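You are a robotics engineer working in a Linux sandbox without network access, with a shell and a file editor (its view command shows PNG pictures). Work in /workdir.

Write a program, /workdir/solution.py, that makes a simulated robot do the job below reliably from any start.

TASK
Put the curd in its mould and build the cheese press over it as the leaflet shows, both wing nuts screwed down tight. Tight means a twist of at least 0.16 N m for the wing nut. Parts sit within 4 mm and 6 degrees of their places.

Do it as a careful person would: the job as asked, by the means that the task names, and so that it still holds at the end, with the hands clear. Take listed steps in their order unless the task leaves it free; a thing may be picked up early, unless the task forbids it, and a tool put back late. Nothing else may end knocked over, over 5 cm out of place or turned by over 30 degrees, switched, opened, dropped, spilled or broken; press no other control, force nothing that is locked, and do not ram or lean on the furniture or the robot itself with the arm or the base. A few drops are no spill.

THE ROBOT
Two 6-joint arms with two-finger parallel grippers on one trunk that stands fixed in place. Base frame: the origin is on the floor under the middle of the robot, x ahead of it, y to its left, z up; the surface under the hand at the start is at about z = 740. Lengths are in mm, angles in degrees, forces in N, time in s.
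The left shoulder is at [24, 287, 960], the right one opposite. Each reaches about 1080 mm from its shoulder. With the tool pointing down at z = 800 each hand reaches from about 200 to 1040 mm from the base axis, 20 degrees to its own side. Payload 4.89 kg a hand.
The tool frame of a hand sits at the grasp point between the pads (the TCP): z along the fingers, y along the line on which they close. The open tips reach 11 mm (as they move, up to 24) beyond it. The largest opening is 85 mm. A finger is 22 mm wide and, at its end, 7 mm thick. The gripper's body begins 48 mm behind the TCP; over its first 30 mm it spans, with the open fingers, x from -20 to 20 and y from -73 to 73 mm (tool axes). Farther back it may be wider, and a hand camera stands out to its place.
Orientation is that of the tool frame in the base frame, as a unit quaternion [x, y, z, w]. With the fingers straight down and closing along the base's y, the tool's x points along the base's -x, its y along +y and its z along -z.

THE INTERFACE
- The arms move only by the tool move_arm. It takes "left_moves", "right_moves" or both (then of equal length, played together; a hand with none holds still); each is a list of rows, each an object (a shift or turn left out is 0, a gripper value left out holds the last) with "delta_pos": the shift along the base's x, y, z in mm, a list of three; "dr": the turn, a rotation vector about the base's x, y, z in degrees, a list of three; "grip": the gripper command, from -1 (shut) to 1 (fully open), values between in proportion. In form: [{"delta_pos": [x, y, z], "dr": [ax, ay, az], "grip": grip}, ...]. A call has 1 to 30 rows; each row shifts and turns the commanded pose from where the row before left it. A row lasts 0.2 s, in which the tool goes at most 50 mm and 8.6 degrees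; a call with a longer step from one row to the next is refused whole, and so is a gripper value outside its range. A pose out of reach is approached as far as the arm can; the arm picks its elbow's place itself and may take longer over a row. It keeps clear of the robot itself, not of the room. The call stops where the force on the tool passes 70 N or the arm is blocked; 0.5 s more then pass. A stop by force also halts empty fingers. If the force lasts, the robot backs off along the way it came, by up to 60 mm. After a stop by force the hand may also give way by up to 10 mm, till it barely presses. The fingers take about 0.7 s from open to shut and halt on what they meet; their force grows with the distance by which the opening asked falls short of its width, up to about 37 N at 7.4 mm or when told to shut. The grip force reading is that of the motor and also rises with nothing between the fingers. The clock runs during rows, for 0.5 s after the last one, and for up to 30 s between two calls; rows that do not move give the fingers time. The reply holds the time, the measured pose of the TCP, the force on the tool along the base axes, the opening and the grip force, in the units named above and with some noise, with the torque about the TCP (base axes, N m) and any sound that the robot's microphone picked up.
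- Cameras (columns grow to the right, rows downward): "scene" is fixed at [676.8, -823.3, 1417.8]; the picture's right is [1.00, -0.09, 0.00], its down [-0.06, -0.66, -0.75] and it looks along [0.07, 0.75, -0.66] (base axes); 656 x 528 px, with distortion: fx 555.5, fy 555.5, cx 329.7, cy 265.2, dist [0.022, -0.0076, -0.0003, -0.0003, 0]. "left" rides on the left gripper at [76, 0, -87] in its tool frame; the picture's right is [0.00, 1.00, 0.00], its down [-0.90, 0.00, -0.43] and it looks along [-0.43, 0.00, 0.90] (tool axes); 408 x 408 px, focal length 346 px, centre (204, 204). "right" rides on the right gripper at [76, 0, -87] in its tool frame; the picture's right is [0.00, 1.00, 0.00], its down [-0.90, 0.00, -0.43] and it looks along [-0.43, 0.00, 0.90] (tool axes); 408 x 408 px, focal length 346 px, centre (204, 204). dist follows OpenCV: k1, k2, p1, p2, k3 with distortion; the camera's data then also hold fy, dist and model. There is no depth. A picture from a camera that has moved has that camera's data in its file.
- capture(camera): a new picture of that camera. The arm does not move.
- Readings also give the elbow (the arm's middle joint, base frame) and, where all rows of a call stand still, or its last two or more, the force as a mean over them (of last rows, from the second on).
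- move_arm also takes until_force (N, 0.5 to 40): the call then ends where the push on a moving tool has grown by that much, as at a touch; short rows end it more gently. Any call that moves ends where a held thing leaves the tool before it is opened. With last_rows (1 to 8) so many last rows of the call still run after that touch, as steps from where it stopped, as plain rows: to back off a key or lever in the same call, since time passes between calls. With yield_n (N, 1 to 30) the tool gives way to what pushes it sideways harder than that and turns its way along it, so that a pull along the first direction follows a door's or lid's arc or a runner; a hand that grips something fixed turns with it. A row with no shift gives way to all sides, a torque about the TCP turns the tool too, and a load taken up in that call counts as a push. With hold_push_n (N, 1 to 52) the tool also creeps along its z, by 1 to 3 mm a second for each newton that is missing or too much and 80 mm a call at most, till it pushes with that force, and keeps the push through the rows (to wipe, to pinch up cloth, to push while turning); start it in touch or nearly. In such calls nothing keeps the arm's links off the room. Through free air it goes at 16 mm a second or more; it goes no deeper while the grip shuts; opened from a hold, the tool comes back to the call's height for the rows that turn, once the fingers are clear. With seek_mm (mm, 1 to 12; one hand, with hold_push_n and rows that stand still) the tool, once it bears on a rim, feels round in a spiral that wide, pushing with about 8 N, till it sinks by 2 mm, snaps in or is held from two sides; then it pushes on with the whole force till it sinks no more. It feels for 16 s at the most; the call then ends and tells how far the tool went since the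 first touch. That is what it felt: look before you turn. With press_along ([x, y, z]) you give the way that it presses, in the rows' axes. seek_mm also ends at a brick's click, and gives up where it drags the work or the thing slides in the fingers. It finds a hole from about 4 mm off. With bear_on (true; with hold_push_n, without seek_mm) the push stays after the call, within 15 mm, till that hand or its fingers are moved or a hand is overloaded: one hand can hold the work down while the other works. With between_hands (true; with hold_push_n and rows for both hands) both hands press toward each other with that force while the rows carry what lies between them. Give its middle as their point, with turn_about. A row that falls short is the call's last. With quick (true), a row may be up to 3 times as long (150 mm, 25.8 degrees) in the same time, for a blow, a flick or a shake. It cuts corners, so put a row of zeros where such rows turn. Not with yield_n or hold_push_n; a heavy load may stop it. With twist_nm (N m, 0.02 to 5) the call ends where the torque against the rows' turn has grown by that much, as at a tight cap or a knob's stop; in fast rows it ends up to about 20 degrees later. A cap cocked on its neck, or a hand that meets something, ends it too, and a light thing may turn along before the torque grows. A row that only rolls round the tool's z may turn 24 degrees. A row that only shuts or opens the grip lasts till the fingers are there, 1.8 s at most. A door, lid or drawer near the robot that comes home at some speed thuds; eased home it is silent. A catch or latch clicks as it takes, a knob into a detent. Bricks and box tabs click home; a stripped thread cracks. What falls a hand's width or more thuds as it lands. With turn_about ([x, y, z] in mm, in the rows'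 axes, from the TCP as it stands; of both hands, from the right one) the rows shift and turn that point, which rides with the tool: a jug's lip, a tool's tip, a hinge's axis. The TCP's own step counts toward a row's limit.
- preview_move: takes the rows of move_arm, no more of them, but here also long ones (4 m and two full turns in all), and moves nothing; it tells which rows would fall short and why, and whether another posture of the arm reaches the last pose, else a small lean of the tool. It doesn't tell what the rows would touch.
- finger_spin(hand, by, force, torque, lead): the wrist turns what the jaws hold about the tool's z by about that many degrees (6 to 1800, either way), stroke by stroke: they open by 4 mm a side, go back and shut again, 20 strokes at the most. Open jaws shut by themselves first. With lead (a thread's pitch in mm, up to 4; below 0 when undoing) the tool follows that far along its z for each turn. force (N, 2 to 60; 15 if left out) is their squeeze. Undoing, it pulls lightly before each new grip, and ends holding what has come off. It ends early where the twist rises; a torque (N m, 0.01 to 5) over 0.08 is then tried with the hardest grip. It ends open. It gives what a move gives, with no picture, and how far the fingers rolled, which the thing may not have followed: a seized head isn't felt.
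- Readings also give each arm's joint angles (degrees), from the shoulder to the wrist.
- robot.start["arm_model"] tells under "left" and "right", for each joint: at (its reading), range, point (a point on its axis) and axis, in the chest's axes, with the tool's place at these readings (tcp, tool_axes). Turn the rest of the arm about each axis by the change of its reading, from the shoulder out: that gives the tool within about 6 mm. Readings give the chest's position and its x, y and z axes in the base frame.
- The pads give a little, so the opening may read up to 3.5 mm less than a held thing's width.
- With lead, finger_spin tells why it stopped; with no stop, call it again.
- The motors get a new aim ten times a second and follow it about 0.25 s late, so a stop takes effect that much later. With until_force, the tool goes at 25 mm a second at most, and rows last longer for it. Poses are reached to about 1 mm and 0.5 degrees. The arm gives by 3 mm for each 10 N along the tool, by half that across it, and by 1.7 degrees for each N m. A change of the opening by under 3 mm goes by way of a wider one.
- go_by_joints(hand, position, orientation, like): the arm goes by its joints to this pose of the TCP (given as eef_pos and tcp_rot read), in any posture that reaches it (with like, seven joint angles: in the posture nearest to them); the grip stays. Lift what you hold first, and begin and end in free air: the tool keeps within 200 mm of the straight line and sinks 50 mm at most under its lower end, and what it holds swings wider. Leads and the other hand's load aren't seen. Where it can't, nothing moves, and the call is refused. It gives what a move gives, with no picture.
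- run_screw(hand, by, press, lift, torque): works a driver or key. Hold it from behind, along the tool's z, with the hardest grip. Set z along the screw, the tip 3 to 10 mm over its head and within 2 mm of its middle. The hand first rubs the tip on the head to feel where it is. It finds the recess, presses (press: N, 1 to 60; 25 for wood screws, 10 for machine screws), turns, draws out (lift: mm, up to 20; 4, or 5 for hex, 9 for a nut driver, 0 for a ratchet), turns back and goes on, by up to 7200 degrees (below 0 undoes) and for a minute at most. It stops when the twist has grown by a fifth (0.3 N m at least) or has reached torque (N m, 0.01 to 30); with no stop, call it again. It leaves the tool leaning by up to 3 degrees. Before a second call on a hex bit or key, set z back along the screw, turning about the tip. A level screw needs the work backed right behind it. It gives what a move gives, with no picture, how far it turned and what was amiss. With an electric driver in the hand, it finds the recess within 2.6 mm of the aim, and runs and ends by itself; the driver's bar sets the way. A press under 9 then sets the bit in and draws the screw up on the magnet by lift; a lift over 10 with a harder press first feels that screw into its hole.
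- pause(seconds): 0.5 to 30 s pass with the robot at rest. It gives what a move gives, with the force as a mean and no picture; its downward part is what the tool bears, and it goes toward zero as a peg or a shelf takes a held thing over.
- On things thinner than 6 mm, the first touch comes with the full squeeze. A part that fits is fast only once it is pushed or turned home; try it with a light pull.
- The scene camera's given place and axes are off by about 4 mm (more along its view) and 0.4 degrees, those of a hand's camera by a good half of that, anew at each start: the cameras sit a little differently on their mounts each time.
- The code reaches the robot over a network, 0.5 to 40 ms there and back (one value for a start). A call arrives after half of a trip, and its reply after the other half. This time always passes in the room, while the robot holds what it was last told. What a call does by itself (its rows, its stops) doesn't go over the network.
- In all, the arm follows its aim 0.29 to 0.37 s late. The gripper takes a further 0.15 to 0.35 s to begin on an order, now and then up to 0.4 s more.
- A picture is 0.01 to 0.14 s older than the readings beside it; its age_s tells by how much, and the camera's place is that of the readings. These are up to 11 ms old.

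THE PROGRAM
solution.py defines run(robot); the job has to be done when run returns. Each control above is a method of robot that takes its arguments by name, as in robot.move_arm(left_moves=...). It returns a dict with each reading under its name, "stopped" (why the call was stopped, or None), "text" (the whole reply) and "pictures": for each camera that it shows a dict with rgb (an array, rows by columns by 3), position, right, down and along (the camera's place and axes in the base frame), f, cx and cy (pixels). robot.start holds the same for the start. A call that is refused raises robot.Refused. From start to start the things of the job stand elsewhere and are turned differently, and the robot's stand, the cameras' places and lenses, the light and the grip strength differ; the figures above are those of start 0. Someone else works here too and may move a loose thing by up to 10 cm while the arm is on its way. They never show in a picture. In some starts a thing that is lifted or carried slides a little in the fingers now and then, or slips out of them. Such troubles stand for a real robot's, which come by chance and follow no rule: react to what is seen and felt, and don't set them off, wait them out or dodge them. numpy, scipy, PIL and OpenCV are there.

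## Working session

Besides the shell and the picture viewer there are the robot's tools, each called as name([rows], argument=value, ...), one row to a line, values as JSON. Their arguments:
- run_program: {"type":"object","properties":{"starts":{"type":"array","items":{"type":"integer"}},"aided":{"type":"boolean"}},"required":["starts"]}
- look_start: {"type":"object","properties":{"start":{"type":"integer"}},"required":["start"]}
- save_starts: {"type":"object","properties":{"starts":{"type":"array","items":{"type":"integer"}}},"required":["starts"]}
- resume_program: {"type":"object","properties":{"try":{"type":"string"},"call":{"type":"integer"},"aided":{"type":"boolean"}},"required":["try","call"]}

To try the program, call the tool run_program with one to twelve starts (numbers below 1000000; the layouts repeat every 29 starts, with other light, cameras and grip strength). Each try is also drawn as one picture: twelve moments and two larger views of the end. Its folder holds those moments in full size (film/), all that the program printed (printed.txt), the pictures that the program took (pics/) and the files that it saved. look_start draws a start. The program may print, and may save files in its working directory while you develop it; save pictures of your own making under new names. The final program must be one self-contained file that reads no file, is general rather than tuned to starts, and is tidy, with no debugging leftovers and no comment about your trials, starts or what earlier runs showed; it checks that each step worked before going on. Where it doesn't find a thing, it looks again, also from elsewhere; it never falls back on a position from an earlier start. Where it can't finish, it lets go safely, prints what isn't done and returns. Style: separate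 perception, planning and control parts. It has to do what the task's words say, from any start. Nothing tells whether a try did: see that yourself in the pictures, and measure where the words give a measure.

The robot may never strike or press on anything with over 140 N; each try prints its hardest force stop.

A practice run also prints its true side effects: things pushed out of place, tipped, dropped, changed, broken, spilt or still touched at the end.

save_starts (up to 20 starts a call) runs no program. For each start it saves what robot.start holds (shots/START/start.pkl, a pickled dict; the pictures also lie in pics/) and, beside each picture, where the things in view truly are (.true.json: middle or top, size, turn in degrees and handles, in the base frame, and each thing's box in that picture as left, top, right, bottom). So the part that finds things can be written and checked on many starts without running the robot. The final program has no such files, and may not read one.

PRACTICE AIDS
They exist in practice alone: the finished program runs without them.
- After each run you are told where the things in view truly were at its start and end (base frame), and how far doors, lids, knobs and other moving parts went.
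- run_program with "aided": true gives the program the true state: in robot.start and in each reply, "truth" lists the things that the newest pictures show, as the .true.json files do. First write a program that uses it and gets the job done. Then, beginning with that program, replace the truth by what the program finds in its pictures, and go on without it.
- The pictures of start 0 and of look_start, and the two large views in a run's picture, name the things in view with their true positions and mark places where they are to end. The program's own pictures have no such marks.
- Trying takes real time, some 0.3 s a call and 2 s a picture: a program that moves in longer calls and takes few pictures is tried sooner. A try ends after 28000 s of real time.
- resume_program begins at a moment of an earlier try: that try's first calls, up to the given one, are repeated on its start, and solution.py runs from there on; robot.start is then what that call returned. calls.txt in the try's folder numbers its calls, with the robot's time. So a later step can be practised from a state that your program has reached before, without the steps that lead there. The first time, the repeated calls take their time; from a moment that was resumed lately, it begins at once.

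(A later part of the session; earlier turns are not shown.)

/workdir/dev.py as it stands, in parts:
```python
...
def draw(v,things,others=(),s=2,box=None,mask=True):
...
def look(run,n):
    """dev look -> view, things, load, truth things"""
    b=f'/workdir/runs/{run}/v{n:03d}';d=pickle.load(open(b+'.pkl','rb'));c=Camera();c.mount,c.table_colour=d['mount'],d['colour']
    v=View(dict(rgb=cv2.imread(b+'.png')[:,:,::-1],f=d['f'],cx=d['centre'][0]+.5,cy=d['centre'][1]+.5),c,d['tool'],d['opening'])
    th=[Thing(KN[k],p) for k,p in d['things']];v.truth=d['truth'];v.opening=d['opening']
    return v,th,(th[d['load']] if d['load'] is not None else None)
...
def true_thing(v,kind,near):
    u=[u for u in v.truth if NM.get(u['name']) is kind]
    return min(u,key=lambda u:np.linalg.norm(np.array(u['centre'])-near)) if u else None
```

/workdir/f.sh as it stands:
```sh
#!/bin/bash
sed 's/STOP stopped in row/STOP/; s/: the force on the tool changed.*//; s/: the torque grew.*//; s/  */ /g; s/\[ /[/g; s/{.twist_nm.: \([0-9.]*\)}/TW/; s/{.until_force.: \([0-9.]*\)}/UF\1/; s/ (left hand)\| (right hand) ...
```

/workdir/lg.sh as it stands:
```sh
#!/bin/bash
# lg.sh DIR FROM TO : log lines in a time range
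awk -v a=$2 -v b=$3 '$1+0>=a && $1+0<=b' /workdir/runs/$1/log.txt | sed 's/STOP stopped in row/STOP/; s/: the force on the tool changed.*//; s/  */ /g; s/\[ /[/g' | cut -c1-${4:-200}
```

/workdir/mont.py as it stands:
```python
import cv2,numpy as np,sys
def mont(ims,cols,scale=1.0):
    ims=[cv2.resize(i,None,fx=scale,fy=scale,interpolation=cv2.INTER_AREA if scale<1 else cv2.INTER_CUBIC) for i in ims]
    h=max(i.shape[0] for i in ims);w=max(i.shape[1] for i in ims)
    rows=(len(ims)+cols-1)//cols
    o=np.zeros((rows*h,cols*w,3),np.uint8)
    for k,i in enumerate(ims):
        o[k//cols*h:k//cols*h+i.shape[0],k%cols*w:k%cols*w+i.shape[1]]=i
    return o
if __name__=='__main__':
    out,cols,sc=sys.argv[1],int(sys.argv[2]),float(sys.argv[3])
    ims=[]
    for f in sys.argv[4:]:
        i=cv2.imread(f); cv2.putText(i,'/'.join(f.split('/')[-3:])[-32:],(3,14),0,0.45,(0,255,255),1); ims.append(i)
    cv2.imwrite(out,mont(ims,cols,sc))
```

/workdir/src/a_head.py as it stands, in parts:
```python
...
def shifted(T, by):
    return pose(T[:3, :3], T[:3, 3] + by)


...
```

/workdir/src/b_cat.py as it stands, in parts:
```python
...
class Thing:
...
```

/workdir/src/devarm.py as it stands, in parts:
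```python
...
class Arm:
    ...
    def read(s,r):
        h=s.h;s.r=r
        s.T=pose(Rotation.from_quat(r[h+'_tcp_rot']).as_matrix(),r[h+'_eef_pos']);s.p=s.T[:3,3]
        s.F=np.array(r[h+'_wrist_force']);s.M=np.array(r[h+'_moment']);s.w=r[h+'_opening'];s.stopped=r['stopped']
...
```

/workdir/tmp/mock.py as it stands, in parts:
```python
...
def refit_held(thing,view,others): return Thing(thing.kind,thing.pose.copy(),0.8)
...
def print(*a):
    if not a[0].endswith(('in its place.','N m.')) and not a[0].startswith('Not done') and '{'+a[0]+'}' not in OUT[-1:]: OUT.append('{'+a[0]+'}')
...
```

```bash
cd /workdir && cat dev.py; ./lg.sh 017_start22 612 680 | ./f.sh 170 | grep -v ' n1 d' | head -40
```

```text
import glob,json,pickle,time,sys
for _f in sorted(glob.glob('/workdir/src/[a-f]_*.py')): exec(compile(open(_f).read(),_f,'exec'))
from mont import mont
np.set_printoptions(precision=2,suppress=True,linewidth=200)
NM={'press base':BASE,'peg board':BOARD,'curd saucer':SAUCER,'whey pan':PAN,'cheese mould':MOULD,'wrapped curd':CURD,'follower disc':FOLLOWER,'blue pusher':PUSHER,'press bar':BAR,'press spring':SPRING,'thick washer':WASHER,'wing nut':NUT}
def mount_of(f,p):
    import re,os
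    lay=int(re.search(r'start(\d+)',f).group(1));n=os.path.basename(f)
    h='left' if n[:3] in('svL',) or n[:4]=='call' or n[:3] in('pan','mou','cur','fol','pus') else 'right'
    if not os.path.exists(f'/workdir/shots/{lay}/start.pkl'): return MOUNT
    d=pickle.load(open(f'/workdir/shots/{lay}/start.pkl','rb'));q=d['pictures'][h]
    return inverse(pose(Rotation.from_quat(d[h+'_tcp_rot']).as_matrix(),d[h+'_eef_pos']))@pose(Rotation.from_matrix(np.stack([q['right'],q['down'],q['along']],1)).as_matrix(),q['position'])
def oldview(f,cam,w=85):
    p=pickle.load(open(f,'rb'))[0];C=pose(np.stack([p['right'],p['down'],p['along']],1),p['position'])
    v=View(p,cam,pose(Rotation.from_matrix(C[:3,:3]).as_matrix(),C[:3,3])@inverse(MOUNT),w);v.name=f;return v
def tthing(t):
    k=NM[t['name']];c=np.array(t['centre'],float);z=t['foot_top_z'][0]
    return Thing(k,pose(spin(UP,t['yaw']),[c[0],c[1],z if not t['tilt'] else c[2]-k.solid.middle[2]]))
def dataset(d):
    cl,cr=Camera(),Camera()
    sv=[oldview(f'{d}/sv{h}{k}.pkl',c) for h,c in(('L',cl),('R',cr)) for k in range(4)]
    cl.learn_colour(sv[:4]);cr.learn_colour(sv[4:])
    cal=[oldview(f'{d}/cal{h}{k}.pkl',c) for h,c in(('l',cl),('r',cr)) for k in range(3)]
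    tr=[t for t in json.load(open(d+'/truth.json')) if t['name'] in NM]
    return cl,cr,sv,cal,tr
def draw(v,things,others=(),s=2,box=None,mask=True):
    im=(255*(v.rgb[:,:,::-1]/255)**(1/1.4)).astype(np.uint8);im=cv2.resize(im,None,fx=s,fy=s,interpolation=cv2.INTER_CUBIC)
    if mask:
        cs,_=cv2.findContours(cv2.resize(v.clear,None,fx=s,fy=s).astype(np.uint8),cv2.RETR_LIST,cv2.CHAIN_APPROX_NONE);cv2.drawContours(im,cs,-1,(255,128,0),1)
    for t in things:
        sh,o=visible_edges(t,v,others)
        for (x,y),oo in zip((v.project(place(t.pose,t.kind.solid.points[sh]))+0.5)*s-0.5,o): cv2.circle(im,(int(round(x)),int(round(y))),1 if s>2 else 0,(0,255,255) if oo else (255,0,255),-1)
    if box is not None:
        c=(v.project(box[0])+0.5)*s;im=cv2.getRectSubPix(im,(int(box[1]*s),int(box[1]*s)),(float(round(c[0])),float(round(c[1]))))
    return im
DS=sorted(glob.glob('/workdir/runs/01[12]_start*'))
RESTING=np.array([20,20,.01,.01,.01,10]);
def newview(f,cam,mode='tcp'):
    p,r=pickle.load(open(f,'rb'));n=f.split('/')[-1];h='left' if n[2]=='L' or n[:4]=='call' else 'right'
    T=pose(Rotation.from_quat(r[h+'_tcp_rot']).as_matrix(),r[h+'_eef_pos']);C=pose(Rotation.from_matrix(np.stack([p['right'],p['down'],p['along']],1)).as_matrix(),p['position'])
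    if mode=='given':T=C@inverse(MOUNT)
    if mode=='mix':T=pose((C@inverse(MOUNT))[:3,:3],T[:3,3])
    N=T@MOUNT;p=dict(p,right=N[:3,0],down=N[:3,1],along=N[:3,2],position=N[:3,3])
    v=View(p,cam,T,85);v.name=f;return v

def dataset2(d):
    cl,cr=Camera(),Camera()
    sv=[newview(f'{d}/sv{h}{k}.pkl',c) for h,c in(('L',cl),('R',cr)) for k in range(4)]
    cl.learn_colour(sv[:4]);cr.learn_colour(sv[4:])
    cal=[newview(f'{d}/cal{h}{k}.pkl',c) for h,c in(('l',cl),('r',cr)) for k in range(3)]
    tr=[t for t in json.load(open(d+'/truth.json')) if t['name'] in NM]
    return cl,cr,sv,cal,tr
DS2=sorted(glob.glob('/workdir/runs/015_start*'))
LOOSE=np.array([5,5,5,10,10,10.])
KN={k.name:k for k in list(NM.values())+[PEG]}
def look(run,n):
    """dev look -> view, things, load, truth things"""
    b=f'/workdir/runs/{run}/v{n:03d}';d=pickle.load(open(b+'.pkl','rb'));c=Camera();c.mount,c.table_colour=d['mount'],d['colour']
    v=View(dict(rgb=cv2.imread(b+'.png')[:,:,::-1],f=d['f'],cx=d['centre'][0]+.5,cy=d['centre'][1]+.5),c,d['tool'],d['opening'])
    th=[Thing(KN[k],p) for k,p in d['things']];v.truth=d['truth'];v.opening=d['opening']
    return v,th,(th[d['load']] if d['load'] is not None else None)
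def show(run,ns,out='/workdir/tmp/o.png',cols=3,s=1.5,model=True):
    ims=[]
    for n in ns:
        v,th,ld=look(run,n);im=draw(v,[t for t in th if v.shows(t.middle,t.kind.solid.radius)] if model else [],th,2,mask=False);cv2.putText(im,str(n),(5,30),0,1,(255,255,255),2);ims.append(im)
    cv2.imwrite(out,mont(ims,cols,s/2))
import re
def looks_after(run,pat):
    """numbers of the first look after each log line matching pat"""
    out=[];arm=False
    for l in open(f'/workdir/runs/{run}/log.txt'):
        if re.search(pat,l): arm=True
        m=re.search(r'look v(\d+)',l)
        if m and arm: out.append(int(m.group(1)));arm=False
    return out
def true_thing(v,kind,near):
    u=[u for u in v.truth if NM.get(u['name']) is kind]
    return min(u,key=lambda u:np.linalg.norm(np.array(u['centre'])-near)) if u else None
 614.8 c331 l n4 d[0. 0. 15.] UF12.0 -> [564.4 64. 787. ] F[-0.8 -0.2 0.5] M[0.0, 0.0, 0.03] w17.6 g31.3 
 614.8 c331 > put_on spring
 619.5 c332 l n19 d[236.1 -85.6 227.9] a6.7 -> [800.2 -22.1 1013.3] F[-0.4 -0.2 -1.1] M[0.01, -0.03, -0.02] w17.6 g31.4 
 620.5 c334 look v077 [800.1 -22. 1013.3] F[0.3 -0.2 -1.8] M[0.0, 0.0, 0.0]
 620.5 c334 refit_held spring q0.69 [803. -23.2 992.1] z978.1 tilt2.0 yaw-22.5 | err[2. -1.2 -4.9] foot983.0 tilt0 yaw148.0
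 620.5 c334 refit base q0.91 [723. -16.7 850. ] z740.0 tilt0.0 yaw-2.5 | err[-0. 0.3 -0. ] foot740.0 tilt0 yaw-2.0
 622.3 c335 l n5 d[-2.4 2.9 -16. ] a2.0 UF3.0 -> [797.2 -19.7 998.1] F[0.2 0.6 0.1] M[0.0, 0.0, -0.02] w17.6 g30.5 
 627.6 c341 > lower spring
 628.7 c342 l n2 d[0. 0. -8.] UF3.0 -> [798.6 -19.2 990.1] F[-0.7 0.1 1.1] M[0.0, 0.01, -0.02] w17.6 g30.7 
 629.8 c343 l n14 d[0. 0. -54.3] UF6.0 -> [798.3 -19.1 990.1] F[0. -0.4 0.6] M[-0.02, -0.01, 0.01] w17.6 g30.5 STOP 3
 632.3 c346 look v078 [797.3 -19.1 990.1] F[0.9 0.2 0.2] M[0.0, -0.02, 0.03]
 632.3 c346 refit_held spring q0.71 [799.4 -20. 968.4] z954.4 tilt0.2 yaw-22.5 | err[1.4 -1. -4.6] foot959.0 tilt2 yaw147.0
 634.1 c347 l n5 d[0. 0. 19.6] UF12.0 -> [797.3 -19.3 1008.6] F[0.3 0.1 0.6] M[-0.01, 0.02, 0.0] w17.6 g30.9 
 634.1 c347 > put_on spring
 636.5 c348 l n8 d[0.3 -1. 10.1] a30.0 -> [798.5 -20.5 1019.4] F[0.1 0.4 0.2] M[0.0, 0.0, 0.0] w17.6 g31.4 
 637.5 c350 look v079 [798.5 -20.5 1019.4] F[-0.3 0. -0.6] M[-0.02, 0.02, -0.01]
 637.5 c350 refit_held spring q0.75 [800.9 -20.2 997.6] z983.6 tilt0.1 yaw7.2 | err[1.9 -0.2 -5.4] foot988.0 tilt2 yaw177.0
 637.5 c350 refit base q0.90 [722.9 -17.6 850. ] z740.0 tilt0.0 yaw-2.5 | err[-0.1 -0.6 -0. ] foot740.0 tilt0 yaw-2.0
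 639.5 c351 l n6 d[-1.1 -0.8 -21.6] a0.3 UF3.0 -> [797.5 -21.1 997.6] F[-0.1 -0.3 0.1] M[0.01, -0.01, 0.01] w17.6 g30.8 
 639.5 c351 > lower spring
 640.6 c352 l n2 d[0. 0. -7.8] UF3.0 -> [797.5 -20.8 990. ] F[0.2 -0.5 0.7] M[0.03, -0.02, -0.01] w17.6 g31.3 
 641.8 c353 l n14 d[0. 0. -53.7] UF6.0 -> [797.3 -20.9 990. ] F[-0.4 0.4 1.4] M[-0.03, 0.01, -0.02] w17.6 g31.2 STOP 3
 644.3 c356 look v080 [797.4 -20.8 990. ] F[0.8 0.2 0.7] M[0.03, 0.0, -0.01]
 644.3 c356 refit_held spring q0.77 [799.7 -20.4 968.1] z954.1 tilt0.2 yaw7.7 | err[1.7 0.6 -4.9] foot959.0 tilt2 yaw178.0
 646.1 c357 l n5 d[0. 0. 19.9] UF12.0 -> [797.5 -20.5 1009.8] F[0.1 -0.3 0.5] M[-0.01, -0.02, 0.0] w17.6 g31.2 
 646.1 c357 > put_on spring
 647.9 c358 l n5 d[-0.1 -0.8 9.1] a0.3 -> [796.7 -21.3 1018.6] F[0.7 -0.2 0.1] M[0.0, 0.02, 0.01] w17.6 g30.6 
 648.9 c360 look v081 [796.8 -21.4 1018.6] F[-0.5 0. -0.4] M[0.0, -0.02, 0.0]
 648.9 c360 refit_held spring q0.76 [799.1 -21. 996.7] z982.7 tilt0.2 yaw7.7 | err[2.1 -0. -5.3] foot988.0 tilt2 yaw177.0
 648.9 c360 refit base q0.84 [722.8 -17.3 850. ] z740.0 tilt0.0 yaw-2.6 | err[-0.2 -0.3 -0. ] foot740.0 tilt0 yaw-2.0
 650.9 c361 l n6 d[0.6 0.4 -20.7] a0.3 UF3.0 -> [797.2 -21. 997.6] F[0.4 0.2 -0.1] M[0.0, 0.02, 0.03] w17.6 g31.1 
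 650.9 c361 > lower spring
 652.0 c362 l n2 d[0. 0. -7.7] UF3.0 -> [797.2 -22. 990.1] F[0.2 -0.8 1.1] M[0.04, 0.0, -0.01] w17.6 g30.6 
 653.1 c363 l n14 d[0. 0. -53.7] UF6.0 -> [797. -21.9 990.1] F[-1.3 0. 1.2] M[-0.05, -0.01, -0.02] w17.6 g30.8 STOP 3
 655.6 c366 look v082 [797.1 -21.9 990.1] F[0.3 -0.2 0.2] M[0.0, 0.0, -0.03]
 655.6 c366 refit_held spring q0.78 [799.6 -21.7 968. ] z954.0 tilt0.3 yaw7.2 | err[1.6 0.3 -5. ] foot959.0 tilt2 yaw177.0
 657.4 c367 l n5 d[0. 0. 20.] UF12.0 -> [798.8 -21.8 1009.8] F[-0.3 0.5 -0.8] M[-0.02, 0.02, 0.04] w17.6 g30.3 
 657.4 c367 > put_on spring
 659.2 c368 l n5 d[-1.4 0.8 9.3] a0.4 -> [797. -20.6 1019.1] F[0.3 1. -0.4] M[-0.05, 0.01, -0.02] w17.6 g31.0 
 660.2 c370 look v083 [797.1 -20.3 1019.4] F[0.1 0.6 -0.8] M[0.03, -0.01, 0.0]
```

```bash
cd /workdir && ./lg.sh 017_start22 975 1075 | ./f.sh 170 | grep -v ' n1 d' | head -50
```

```text
 975.1 c549 r n30 d[0.8 0.2 20. ] a125.4 -> [644.5 -13.2 1015.6] F[-0.6 -0.6 -0.4] M[0.05, 0.01, 0.02] w15.9 g30.4 
 981.7 c550 r n30 d[0.9 0.3 0. ] a134.4 -> [645. -14. 1014.8] F[-0.1 -0.8 -1.9] M[-0.03, -0.01, 0.0] w15.9 g30.7 
 982.8 c551 r n2 d[0. 0. -10.8] -> [644.9 -14.1 1004.7] F[-0.7 0.5 -0.6] M[0.02, 0.0, -0.01] w15.9 g31.5 
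 983.8 c553 look v110 [644.9 -14.1 1004.8] F[-1.1 -0.3 -0.3] M[0.01, -0.02, -0.01]
 983.8 c553 refit_held wing nut q0.88 [646.7 -14.5 993.9] z982.9 tilt0.1 yaw167.6 | err[3.7 -0.5 2.9] foot979.0 tilt3 yaw168.0
 983.8 c553 refit base q0.83 [723.4 -17.9 850. ] z740.0 tilt0.0 yaw-2.8 | err[0.4 0.1 -0. ] foot740.0 tilt0 yaw-3.0
 985.9 c554 r n6 d[-0.2 0.3 -20.9] a0.4 UF3.0 -> [644.5 -12.7 984.2] F[-1. -0.5 0.6] M[0.01, -0.01, 0.01] w15.9 g30.5 
 986.7 c555 > start_nut wing nut
 987.8 c556 r n3 d[0. 0. -8.4] UF3.0 -> [644.8 -14. 984.3] F[0.7 0.1 1.3] M[-0.03, 0.02, 0.01] w15.9 g30.8 STOP 3
 991.2 c558 r n6 d[0. 0. 0.] a90.0 {'hold_push_n': 4} -> [644.5 -14.1 984.3] F[-1.4 0.3 4.5] M[-0.01, -0.05, 0.0] w15.9 g30.6 
 993.1 c559 r n6 d[0. 0. 0.] a90.0 {'hold_push_n': 4} -> [644.4 -14. 984.4] F[1.2 0.8 3.5] M[0.02, -0.01, 0.03] w15.9 g30.7 
 995.0 c560 r n6 d[0. 0. 0.] a90.0 {'hold_push_n': 4} -> [644.8 -14.2 984.4] F[-0.1 0. 3.8] M[0.03, 0.0, 0.02] w15.9 g31.1 
 996.0 c561 r n2 d[0. 0. 4.] UF3.0 -> [644. -14.4 986.4] F[0.1 -0.3 -0.4] M[0.02, 0.02, 0.04] w15.9 g30.7 
 997.3 c562 r n3 d[0. 0. 9.2] UF12.0 -> [643.9 -15.3 995.2] F[-0.2 -0.2 -0.2] M[-0.02, -0.03, 0.01] w15.9 g30.9 
 997.3 c562 > put_on wing nut
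1004.2 c563 r n30 d[0.4 0.7 20. ] a125.9 -> [644.2 -14.5 1016. ] F[0. -0.4 -0.7] M[-0.04, -0.02, -0.01] w15.9 g30.7 
1010.9 c564 r n30 d[0.4 0.8 0. ] a134.9 -> [644.7 -14.7 1014.8] F[0.4 0.2 0.3] M[-0.01, 0.0, 0.02] w15.9 g30.4 
1012.4 c565 r n4 d[0. 0.1 -10.3] a9.0 -> [643.6 -14.5 1005.1] F[-0.5 -0.5 -0.6] M[-0.04, 0.02, 0.0] w15.9 g31.9 
1013.4 c567 look v111 [643.7 -14.5 1005.3] F[-0.5 0.5 -0.5] M[0.02, 0.0, 0.0]
1013.4 c567 refit_held wing nut q0.86 [645.4 -15. 994.4] z983.4 tilt0.3 yaw167.2 | err[3.4 -1. 3.4] foot979.0 tilt4 yaw167.0
1013.4 c567 refit base q0.87 [723.6 -18. 850. ] z740.0 tilt0.0 yaw-2.7 | err[0.6 -0. -0. ] foot740.0 tilt0 yaw-3.0
1015.7 c568 r n6 d[1.3 0.5 -21.4] a0.4 UF3.0 -> [645.2 -14.3 984.3] F[0. -0.5 0.3] M[0.0, -0.01, 0.0] w15.9 g30.6 STOP 6
1018.5 c570 r n3 d[0. 0. 11.6] UF12.0 -> [645.2 -14.2 995.8] F[-0.5 -0.7 0.6] M[-0.03, -0.02, -0.02] w15.9 g30.3 
1018.5 c570 > put_on wing nut
1020.2 c571 r n5 d[-0.2 0.2 9.1] a0.3 -> [644.9 -13.1 1005.4] F[0. -0.5 -1.1] M[0.0, 0.0, -0.02] w15.9 g31.6 
1021.2 c573 look v112 [644.9 -13.1 1005.5] F[0.9 0.1 0. ] M[0.01, -0.01, 0.04]
1021.2 c573 refit_held wing nut q0.88 [646.7 -13.5 994.6] z983.6 tilt0.3 yaw167.5 | err[2.7 -0.5 2.6] foot979.0 tilt3 yaw168.0
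1021.2 c573 refit base q0.84 [723.7 -18.1 850. ] z740.0 tilt0.0 yaw-2.7 | err[0.7 -0.1 -0. ] foot740.0 tilt0 yaw-3.0
1023.2 c574 r n6 d[0.1 -0.9 -21.6] a0.3 UF3.0 -> [646.6 -14.7 983.9] F[1.1 2.4 -1. ] M[-0.01, -0.06, -0.01] w15.9 g30.8 
1029.4 c581 > start_nut wing nut
1030.4 c582 r n2 d[0. 0. -7.5] UF3.0 -> [644.4 -14.2 982.5] F[-0.2 -0.9 0.4] M[-0.01, 0.03, -0.02] w15.9 g30.9 STOP 2
1033.8 c584 r n6 d[0. 0. 0.] a90.0 {'hold_push_n': 4} -> [644.2 -14.3 981.8] F[-1.8 0.4 3.5] M[0.01, -0.28, 0.02] w16.5 g31.0 
1035.7 c585 r n6 d[0. 0. 0.] a90.0 {'hold_push_n': 4} -> [644.5 -14.7 981.2] F[0. 0.6 3.2] M[0.07, 0.04, 0.05] w15.8 g31.1 
1037.5 c586 r n6 d[0. 0. 0.] a90.0 {'hold_push_n': 4} -> [644.2 -14.6 980.6] F[-0.9 -3.2 1.9] M[-0.02, -0.23, 0.05] w15.8 g30.6 
1038.8 c587 r n2 d[0. 0. 4.] UF3.0 -> [644.1 -14.1 980.6] F[-1. 1.8 -1.3] M[-0.02, -0.22, -0.02] w15.8 g30.9 STOP 2
1041.2 c589 > screw wing nut 
1045.0 c591 r n8 d[0.4 -0.2 5.2] a180.0 -> [644.6 -15.2 986.3] F[-1. -0.3 -0.4] M[0.02, 0.01, -0.02] w53.7 g0.0 
1048.9 c593 r n8 d[-0. 0. -0.6] a180.0 TW -> [644.6 -14.1 985.8] F[0.1 3.7 0.5] M[0.06, -0.2, 0.02] w14.8 g30.8 
1052.7 c595 r n8 d[-0. 0. -0.7] a180.0 -> [644.9 -13.9 985. ] F[-0.6 -0.7 0. ] M[-0.04, 0.0, -0.02] w54.0 g0.1 
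1056.7 c597 r n8 d[-0. 0. -0.6] a180.0 TW -> [644.4 -14.5 984.1] F[-4.1 -0.6 2.5] M[0.01, -0.09, 0.06] w14.9 g31.2 
1060.8 c599 r n8 d[0. -0. 0.5] a180.0 -> [644.3 -15. 984.9] F[-0.1 0.6 1.2] M[0.03, 0.01, -0.01] w53.8 g0.0 
1064.8 c601 r n8 d[-0. 0. -0.6] a180.0 TW -> [644.4 -13.9 984.1] F[-4.3 -1.3 0.7] M[0.13, -0.06, 0.05] w14.7 g30.5 
1069.0 c603 r n8 d[-0. 0. -0.] a180.0 -> [644.7 -14.6 983.9] F[-0.2 -0.7 -0.3] M[-0.01, -0.03, -0.04] w53.9 g0.1 
1073.2 c605 r n8 d[-0. 0. -0.6] a180.0 TW -> [644.4 -14.2 983.6] F[-3.9 -0.8 2.3] M[-0.01, -0.03, 0.06] w14.8 g30.4 
```

```bash
cd /workdir && cat tmp/held.py; grep -h refit_held runs/017_*/log.txt | sed 's/.*refit_held [0-9.]*s //' | awk '{print}' | python3 -c "
import sys,re,numpy as np,collections
D=collections.defaultdict(list)
for l in sys.stdin:
    m=re.match(r'(.*?) q([-\d.]+).*err\[(.*?)\]',l)
    if m: D[m.group(1)].append([float(m.group(2))]+[float(x) for x in m.group(3).split()])
for k,v in D.items():
    v=np.array(v);print(k,len(v),'q',np.round(np.percentile(v[:,0],[0,50]),2),'xy',np.round(np.sort(np.hypot(v[:,1],v[:,2]))[[len(v)//2,-3,-2,-1]],1),'z',np.round(np.sort(v[:,3])[[0,1,len(v)//2,-2,-1]],1))
"; grep -n 'refit_held.*wing' runs/017_start22/log.txt | cut -c1-170; ./lg.sh 017_start22 925 975 | ./f.sh 150
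```

```text
exec(open('dev.py').read())
import os
kinds=sys.argv[1].split(',')
for r in sys.argv[2:]:
  for d in sorted(glob.glob(f'runs/{r}*')):
    for f in sorted(glob.glob(d+'/v*.pkl')):
        D=pickle.load(open(f,'rb'))
        if D['load'] is None or D['things'][D['load']][0] not in kinds: continue
        v,th,ld=look(d[5:],int(f[-7:-4]));u=[u for u in v.truth if NM.get(u['name']) is ld.kind]
        if not u: continue
        u=min(u,key=lambda u:np.linalg.norm(u['centre']-ld.middle));s=refit_held(ld,v,th)
        a=Thing(ld.kind,s.pose);fit([a],[v],LOOSE,[t for t in th if t is not ld])
        print(d[5:],f[-8:-4],ld.kind.name,'prior',ld.middle-u['centre'],'fit',s.middle-u['centre'],f'q{s.quality:.2f} tilt{s.tilt:.1f}/{u["tilt"]} loose',a.middle-u['centre'],f'q{a.quality:.2f} tilt{a.tilt:.1f}')
pan 11 q [0.72 0.8 ] xy [1.  1.3 1.5 1.9] z [-3.1 -1.8 -1.4 -0.5 -0.4]
mould 7 q [0.66 0.75] xy [0.6 0.7 1.  1.2] z [-1.5 -0.5 -0.2  0.4  0.6]
curd 7 q [0.81 0.85] xy [0.5 0.9 1.  1.2] z [-1.1 -0.6 -0.4  0.2  0.2]
follower 9 q [0.68 0.78] xy [0.4 0.5 0.5 0.9] z [-0.7 -0.7  0.1  0.3  0.3]
pusher 6 q [0.81 0.87] xy [0.7 0.7 0.8 1.3] z [-0.8 -0.5 -0.4 -0.1  0.8]
bar 14 q [0.69 0.77] xy [0.4 0.7 1.  1. ] z [-0.7 -0.2  0.4  0.6  0.7]
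spring 29 q [0.6  0.73] xy [1.2 2.4 2.7 2.7] z [-5.8 -5.6 -2.7  0.6  0.9]
washer 12 q [0.66 0.82] xy [0.7 0.9 1.4 1.6] z [-0.7 -0.4 -0.1  0.7  1.1]
wing nut 22 q [0.74 0.8 ] xy [0.8 3.5 3.6 3.7] z [-0.6 -0.4  0.4  2.9  3.4]
622: 949.1 c533   refit_held 0.1s wing nut q0.88 [647.5 -12.6 997.6] z986.6 tilt4.3 yaw176.0 | err[ 3.5 -0.6  2.6] foot983.0 tilt1 yaw176.0
644: 983.8 c553   refit_held 0.1s wing nut q0.88 [646.7 -14.5 993.9] z982.9 tilt0.1 yaw167.6 | err[ 3.7 -0.5  2.9] foot979.0 tilt3 yaw168.0
660:1013.4 c567   refit_held 0.1s wing nut q0.86 [645.4 -15.  994.4] z983.4 tilt0.3 yaw167.2 | err[ 3.4 -1.   3.4] foot979.0 tilt4 yaw167.0
667:1021.2 c573   refit_held 0.1s wing nut q0.88 [646.7 -13.5 994.6] z983.6 tilt0.3 yaw167.5 | err[ 2.7 -0.5  2.6] foot979.0 tilt3 yaw168.0
757:1165.2 c660   refit_held 0.1s wing nut q0.77 [ 674.6 -402.4  783. ] z773.4 tilt29.6 yaw-66.7 | err[ 0.6  0.6 -0. ] foot767.0 tilt27 yaw-66.0
787:1220.5 c689   refit_held 0.1s wing nut q0.78 [802.3 -20.1 994.8] z983.8 tilt0.6 yaw167.5 | err[ 0.3 -0.1  0.8] foot983.0 tilt0 yaw168.0
794:1230.9 c694   refit_held 0.1s wing nut q0.84 [ 807.9 -169.8  780.4] z769.4 tilt0.2 yaw7.6 | err[-0.1  0.2  0.4] foot769.0 tilt0 yaw8.0
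 925.6 c519 r n18 d[-208. -129.4 -204. ] a61.1 -> [593.5 -151.4 811.3] F[0. -0.3 -0.6] M[0.01, -0.01, -0.03] w26.3 g0.0 
 926.6 c521 look v107 [593.5 -151.5 811.4] F[-0.4 0.6 -0.2] M[-0.01, 0.02, 0.01]
 926.6 c521 refit wing nut q0.84 [594.1 -151.2 751. ] z740.0 tilt0.0 yaw135.6 | err[0.1 -0.2 -0. ] foot740.0 tilt0 yaw-44.0
 929.7 c522 r n12 d[0.6 0.3 -45.7] a0.2 UF5 -> [593.3 -151.4 764.6] F[0.2 0.4 -1. ] M[0.01, 0.01, 0.02] w26.3 g0.1 
 930.8 c524 look v108 [593.3 -151.4 764.8] F[0.5 -0.2 -0.8] M[-0.01, 0.0, -0.01]
 930.8 c524 refit wing nut q0.86 [593.7 -150.8 751. ] z740.0 tilt0.0 yaw135.7 | err[-0.3 0.2 -0. ] foot740.0 tilt0 yaw-44.0
 931.7 c525 r n1 d[0.3 0.4 0.6] a0.2 -> [593.3 -151.4 764.8] F[1. -1.3 0. ] M[0.0, -0.01, -0.01] w26.3 g0.0 
 932.6 c526 r n1 d[0.3 0.4 0.6] a0.2 -> [593.5 -151.5 766. ] F[0.1 -0.3 -0.5] M[-0.02, -0.01, 0.02] w26.3 g0.0 
 933.5 c527 r n1 d[0.1 0.5 -0.2] a0.2 -> [593.7 -150.9 765.2] F[1.1 0. 1. ] M[-0.01, -0.01, 0.04] w26.3 g0.2 
 935.0 c528 r n1 d[0. 0. 0.] -> [593.7 -150.9 765.2] F[0.4 -1. 0.6] M[-0.01, 0.05, 0.02] w15.9 g30.3 
 936.4 c529 r n4 d[0. 0. 15.] UF12.0 -> [594.9 -150.8 780.5] F[0.4 0.7 -1.1] M[-0.02, 0.03, -0.04] w15.9 g30.9 
 936.4 c529 > put_on wing nut
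 943.4 c530 r n30 d[31.7 84.6 220. ] a134.2 -> [625.2 -66.5 1000.9] F[0.5 -1.1 -0.6] M[0.0, -0.01, 0.0] w15.9 g31.5 
 948.0 c531 r n20 d[20.4 54.4 7.7] a86.3 -> [644.9 -12.8 1008.1] F[-0.1 1.1 -0.5] M[-0.01, 0.02, 0.01] w15.9 g30.7 
 949.1 c533 look v109 [644.9 -12.5 1008.4] F[0.4 0.3 -0.3] M[-0.02, 0.03, 0.02]
 949.1 c533 refit_held wing nut q0.88 [647.5 -12.6 997.6] z986.6 tilt4.3 yaw176.0 | err[3.5 -0.6 2.6] foot983.0 tilt1 yaw176.0
 949.1 c533 refit base q0.87 [723.8 -17.7 850. ] z740.0 tilt0.0 yaw-2.6 | err[-0.2 0.3 -0. ] foot740.0 tilt0 yaw-3.0
 951.3 c534 r n7 d[0.2 -1.6 -24.4] a4.5 UF3.0 -> [645.5 -14. 984.4] F[-0.1 -0.4 -0.3] M[0.02, 0.02, 0.0] w15.9 g30.3 
 952.1 c535 r n1 d[-0.3 -0.1 -0.3] a0.1 -> [644.4 -14. 984.5] F[0.8 -0.4 -0.3] M[-0.01, -0.05, 0.03] w15.9 g31.0 
 953.0 c536 r n1 d[0.5 -0.1 -0.3] a0.1 -> [644.4 -13.9 984.5] F[0.2 0.4 2.4] M[0.0, -0.01, 0.0] w15.9 g31.3 
 953.9 c537 r n1 d[0.5 -0.1 -0.3] a0.1 -> [645.2 -13.9 984.3] F[-0.5 0.2 1.9] M[0.02, -0.01, 0.0] w15.9 g31.0 
 954.8 c538 r n1 d[-0.1 -0.1 -0.2] a0.4 -> [645.4 -14.5 984.2] F[-0.2 -0.6 4.9] M[0.0, -0.02, -0.02] w15.9 g31.1 
 955.7 c539 r n1 d[-0.2 0.3 -0.1] a0.1 -> [645.5 -14.3 984.2] F[-0.6 -1.4 4.9] M[-0.07, -0.01, -0.02] w15.9 g30.7 
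 956.5 c540 r n1 d[-0.3 0.1 -0.1] a0.1 -> [645.5 -14.2 984.2] F[-1. -1.2 5. ] M[-0.07, -0.03, -0.05] w15.9 g31.0 
 957.5 c541 r n1 d[-0.3 0.1 -0.1] a0.1 -> [645.2 -14.1 984.2] F[0.8 -1.8 4.7] M[-0.05, -0.03, 0.0] w15.9 g30.6 
 957.5 c541 > start_nut wing nut
 958.6 c542 r n3 d[0. 0. -8.2] UF3.0 -> [645. -14. 984.1] F[0. 0.7 0.6] M[-0.02, 0.02, 0.01] w15.9 g30.8 STOP 3
 962.1 c544 r n6 d[0. 0. 0.] a90.0 {'hold_push_n': 4} -> [644.6 -13.7 984.3] F[-0.3 -0.5 4.7] M[0.02, -0.04, 0.02] w15.9 g30.5 
 963.9 c545 r n6 d[0. 0. 0.] a90.0 {'hold_push_n': 4} -> [645. -13.7 984.3] F[1.3 -0.5 3.5] M[-0.03, -0.05, -0.01] w15.9 g30.6 
 965.8 c546 r n6 d[0. 0. 0.] a90.0 {'hold_push_n': 4} -> [644.5 -13.5 984.3] F[1.4 1. 4.6] M[0.05, -0.03, 0.03] w15.9 g30.7 
 966.9 c547 r n2 d[0. 0. 4.] UF3.0 -> [644.9 -14.4 986.8] F[-0.5 0.6 -0.1] M[0.02, -0.01, 0.02] w15.9 g31.1 
 968.2 c548 r n3 d[0. 0. 9.] UF12.0 -> [643.5 -14.3 995.8] F[0. -0.6 -1.2] M[0.0, -0.01, -0.01] w15.9 g30.8 
 968.2 c548 > put_on wing nut
```

```bash
cd /workdir && export OMP_NUM_THREADS=1 OPENBLAS_NUM_THREADS=1; python3 tmp/held.py spring 017 | cut -c1-170 | head -32; cat > tmp/h2.py <<'E'
exec(open('dev.py').read())
ims=[]
for run,n in [('017_start22',77),('017_start22',80),('017_start22',109),('017_start22',111)]:
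    v,th,ld=look(run,n);s=refit_held(ld,v,th)
    u=true_thing(v,ld.kind,ld.middle)
    t=Thing(ld.kind,shifted(ld.pose,np.array(u['centre'])-ld.middle))
    ims+=[draw(v,[],th,4,box=(ld.middle,130),mask=False),draw(v,[s],[],4,box=(ld.middle,130),mask=False),draw(v,[t],[],4,box=(ld.middle,130),mask=False)]
cv2.imwrite('tmp/o.png',mont(ims,6,0.6))
E
python3 tmp/h2.py
```

```text
017_start20 v069 spring prior [-0.34  0.08  0.3 ] fit [ 0.46  0.34 -0.95] q0.78 tilt3.5/0 loose [ 0.46  0.25 -0.91] q0.79 tilt3.9
017_start20 v070 spring prior [ 0.29 -0.07 -1.37] fit [ 0.26 -0.08 -1.87] q0.60 tilt0.2/3 loose [ 0.39 -0.45 -1.94] q0.71 tilt8.3
017_start20 v071 spring prior [ 1.1  -0.37 -1.07] fit [ 1.11 -0.37 -0.83] q0.77 tilt0.3/3 loose [ 2.55 -0.47 -2.05] q0.75 tilt5.0
017_start20 v082 spring prior [0.06 0.21 0.55] fit [ 0.59 -0.78 -2.65] q0.79 tilt4.9/175 loose [ 0.32 -1.4  -3.58] q0.84 tilt5.7
017_start20 v088 spring prior [ 0.49 -0.06 -0.  ] fit [ 1.1  -0.32 -0.95] q0.68 tilt2.6/180 loose [ 1.4  -0.36 -1.45] q0.71 tilt2.8
017_start22 v073 spring prior [ 0.19 -0.51 -0.7 ] fit [ 0.19 -0.51 -0.24] q0.63 tilt0.2/0 loose [-0.27 -0.14  1.1 ] q0.74 tilt3.5
017_start22 v077 spring prior [-0.79 -0.03 -1.6 ] fit [ 1.99 -1.18 -4.94] q0.69 tilt2.0/0 loose [ 3.11 -2.09 -6.76] q0.68 tilt0.7
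017_start22 v078 spring prior [ 1.42 -1.04 -4.24] fit [ 1.4  -1.04 -4.61] q0.71 tilt0.2/2 loose [-0.35 -0.89 -1.8 ] q0.76 tilt3.1
017_start22 v079 spring prior [ 1.87 -0.2  -5.3 ] fit [ 1.87 -0.2  -5.43] q0.75 tilt0.1/2 loose [-0.3  -1.05 -1.3 ] q0.75 tilt3.7
017_start22 v080 spring prior [ 1.72  0.56 -4.84] fit [ 1.72  0.56 -4.91] q0.77 tilt0.2/2 loose [ 1.   -0.02 -3.2 ] q0.76 tilt2.5
017_start22 v081 spring prior [ 2.12 -0.04 -5.31] fit [ 2.12 -0.04 -5.27] q0.76 tilt0.2/2 loose [ 0.23 -0.87 -1.48] q0.76 tilt3.4
017_start22 v082 spring prior [ 1.56  0.31 -4.76] fit [ 1.55  0.31 -4.96] q0.78 tilt0.3/2 loose [ 0.26 -0.38 -2.45] q0.80 tilt3.0
017_start22 v083 spring prior [ 2.37  0.03 -5.68] fit [ 2.37  0.03 -5.63] q0.78 tilt0.2/2 loose [ 1.18 -0.58 -3.09] q0.78 tilt3.1
017_start22 v084 spring prior [ 1.81  0.51 -5.01] fit [ 1.81  0.51 -5.09] q0.75 tilt0.2/2 loose [ 0.88 -0.06 -2.98] q0.76 tilt3.0
017_start22 v085 spring prior [ 2.13 -0.84 -5.8 ] fit [ 2.13 -0.84 -5.8 ] q0.72 tilt0.2/2 loose [ 0.57 -1.23 -3.15] q0.75 tilt1.9
017_start22 v091 spring prior [-0.8  0.3 -1.1] fit [ 0.68 -0.32 -2.16] q0.68 tilt4.6/0 loose [-0.1  -0.24 -0.98] q0.68 tilt4.9
017_start22 v092 spring prior [-0.01 -0.64 -3.02] fit [-0.05 -0.63 -3.59] q0.79 tilt0.5/3 loose [ 0.57 -1.37 -4.74] q0.81 tilt0.7
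017_start22 v093 spring prior [-0.13  0.36 -3.26] fit [-0.15  0.34 -3.61] q0.72 tilt0.2/3 loose [-0.2  -0.34 -2.18] q0.78 tilt1.8
017_start24 v058 spring prior [-0.75 -0.36  0.5 ] fit [ 1.18  0.3  -1.44] q0.75 tilt1.8/0 loose [ 3.22  0.97 -4.65] q0.80 tilt2.2
017_start24 v062 spring prior [ 0.63  0.56 -0.8 ] fit [ 0.63  0.56 -0.71] q0.65 tilt0.3/0 loose [ 2.65  1.44 -3.43] q0.76 tilt1.0
017_start4 v058 spring prior [-0.43  0.41 -0.5 ] fit [-0.31  0.31 -0.36] q0.73 tilt5.2/0 loose [-0.52 -0.08 -0.37] q0.74 tilt5.2
017_start4 v062 spring prior [-0.01  0.21  0.73] fit [-0.01  0.21  0.52] q0.61 tilt0.1/1 loose [ 1.52 -1.01 -1.82] q0.72 tilt2.3
017_start4 v068 spring prior [-0.67  0.52  0.  ] fit [-0.69  0.52  0.86] q0.73 tilt5.3/1 loose [-1.82  0.47  2.39] q0.76 tilt5.4
017_start53 v056 spring prior [-0.3   0.16 -0.5 ] fit [ 2.55  1.14 -3.01] q0.79 tilt3.2/0 loose [ 4.35  1.99 -6.04] q0.80 tilt2.2
017_start53 v057 spring prior [ 2.71  0.5  -2.62] fit [ 2.65  0.47 -3.8 ] q0.72 tilt0.5/3 loose [ 2.81 -0.41 -3.29] q0.74 tilt6.8
017_start53 v058 spring prior [ 2.03  1.18 -4.12] fit [ 2.06  1.19 -3.64] q0.70 tilt0.2/4 loose [ 2.77  0.89 -4.52] q0.76 tilt1.3
017_start53 v062 spring prior [-0.54 -0.32  0.4 ] fit [ 0.75  0.12 -0.53] q0.71 tilt2.2/1 loose [ 2.66  0.97 -3.83] q0.75 tilt1.4
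017_start54 v063 spring prior [-0.9  -0.03  0.3 ] fit [-0.9  -0.03  0.59] q0.64 tilt0.5/1 loose [ 2.14  0.67 -3.62] q0.77 tilt0.7
017_start54 v067 spring prior [-0.03  0.42  0.5 ] fit [ 1.22  0.29 -0.86] q0.80 tilt2.1/0 loose [ 1.28  0.35 -0.89] q0.81 tilt2.1
```

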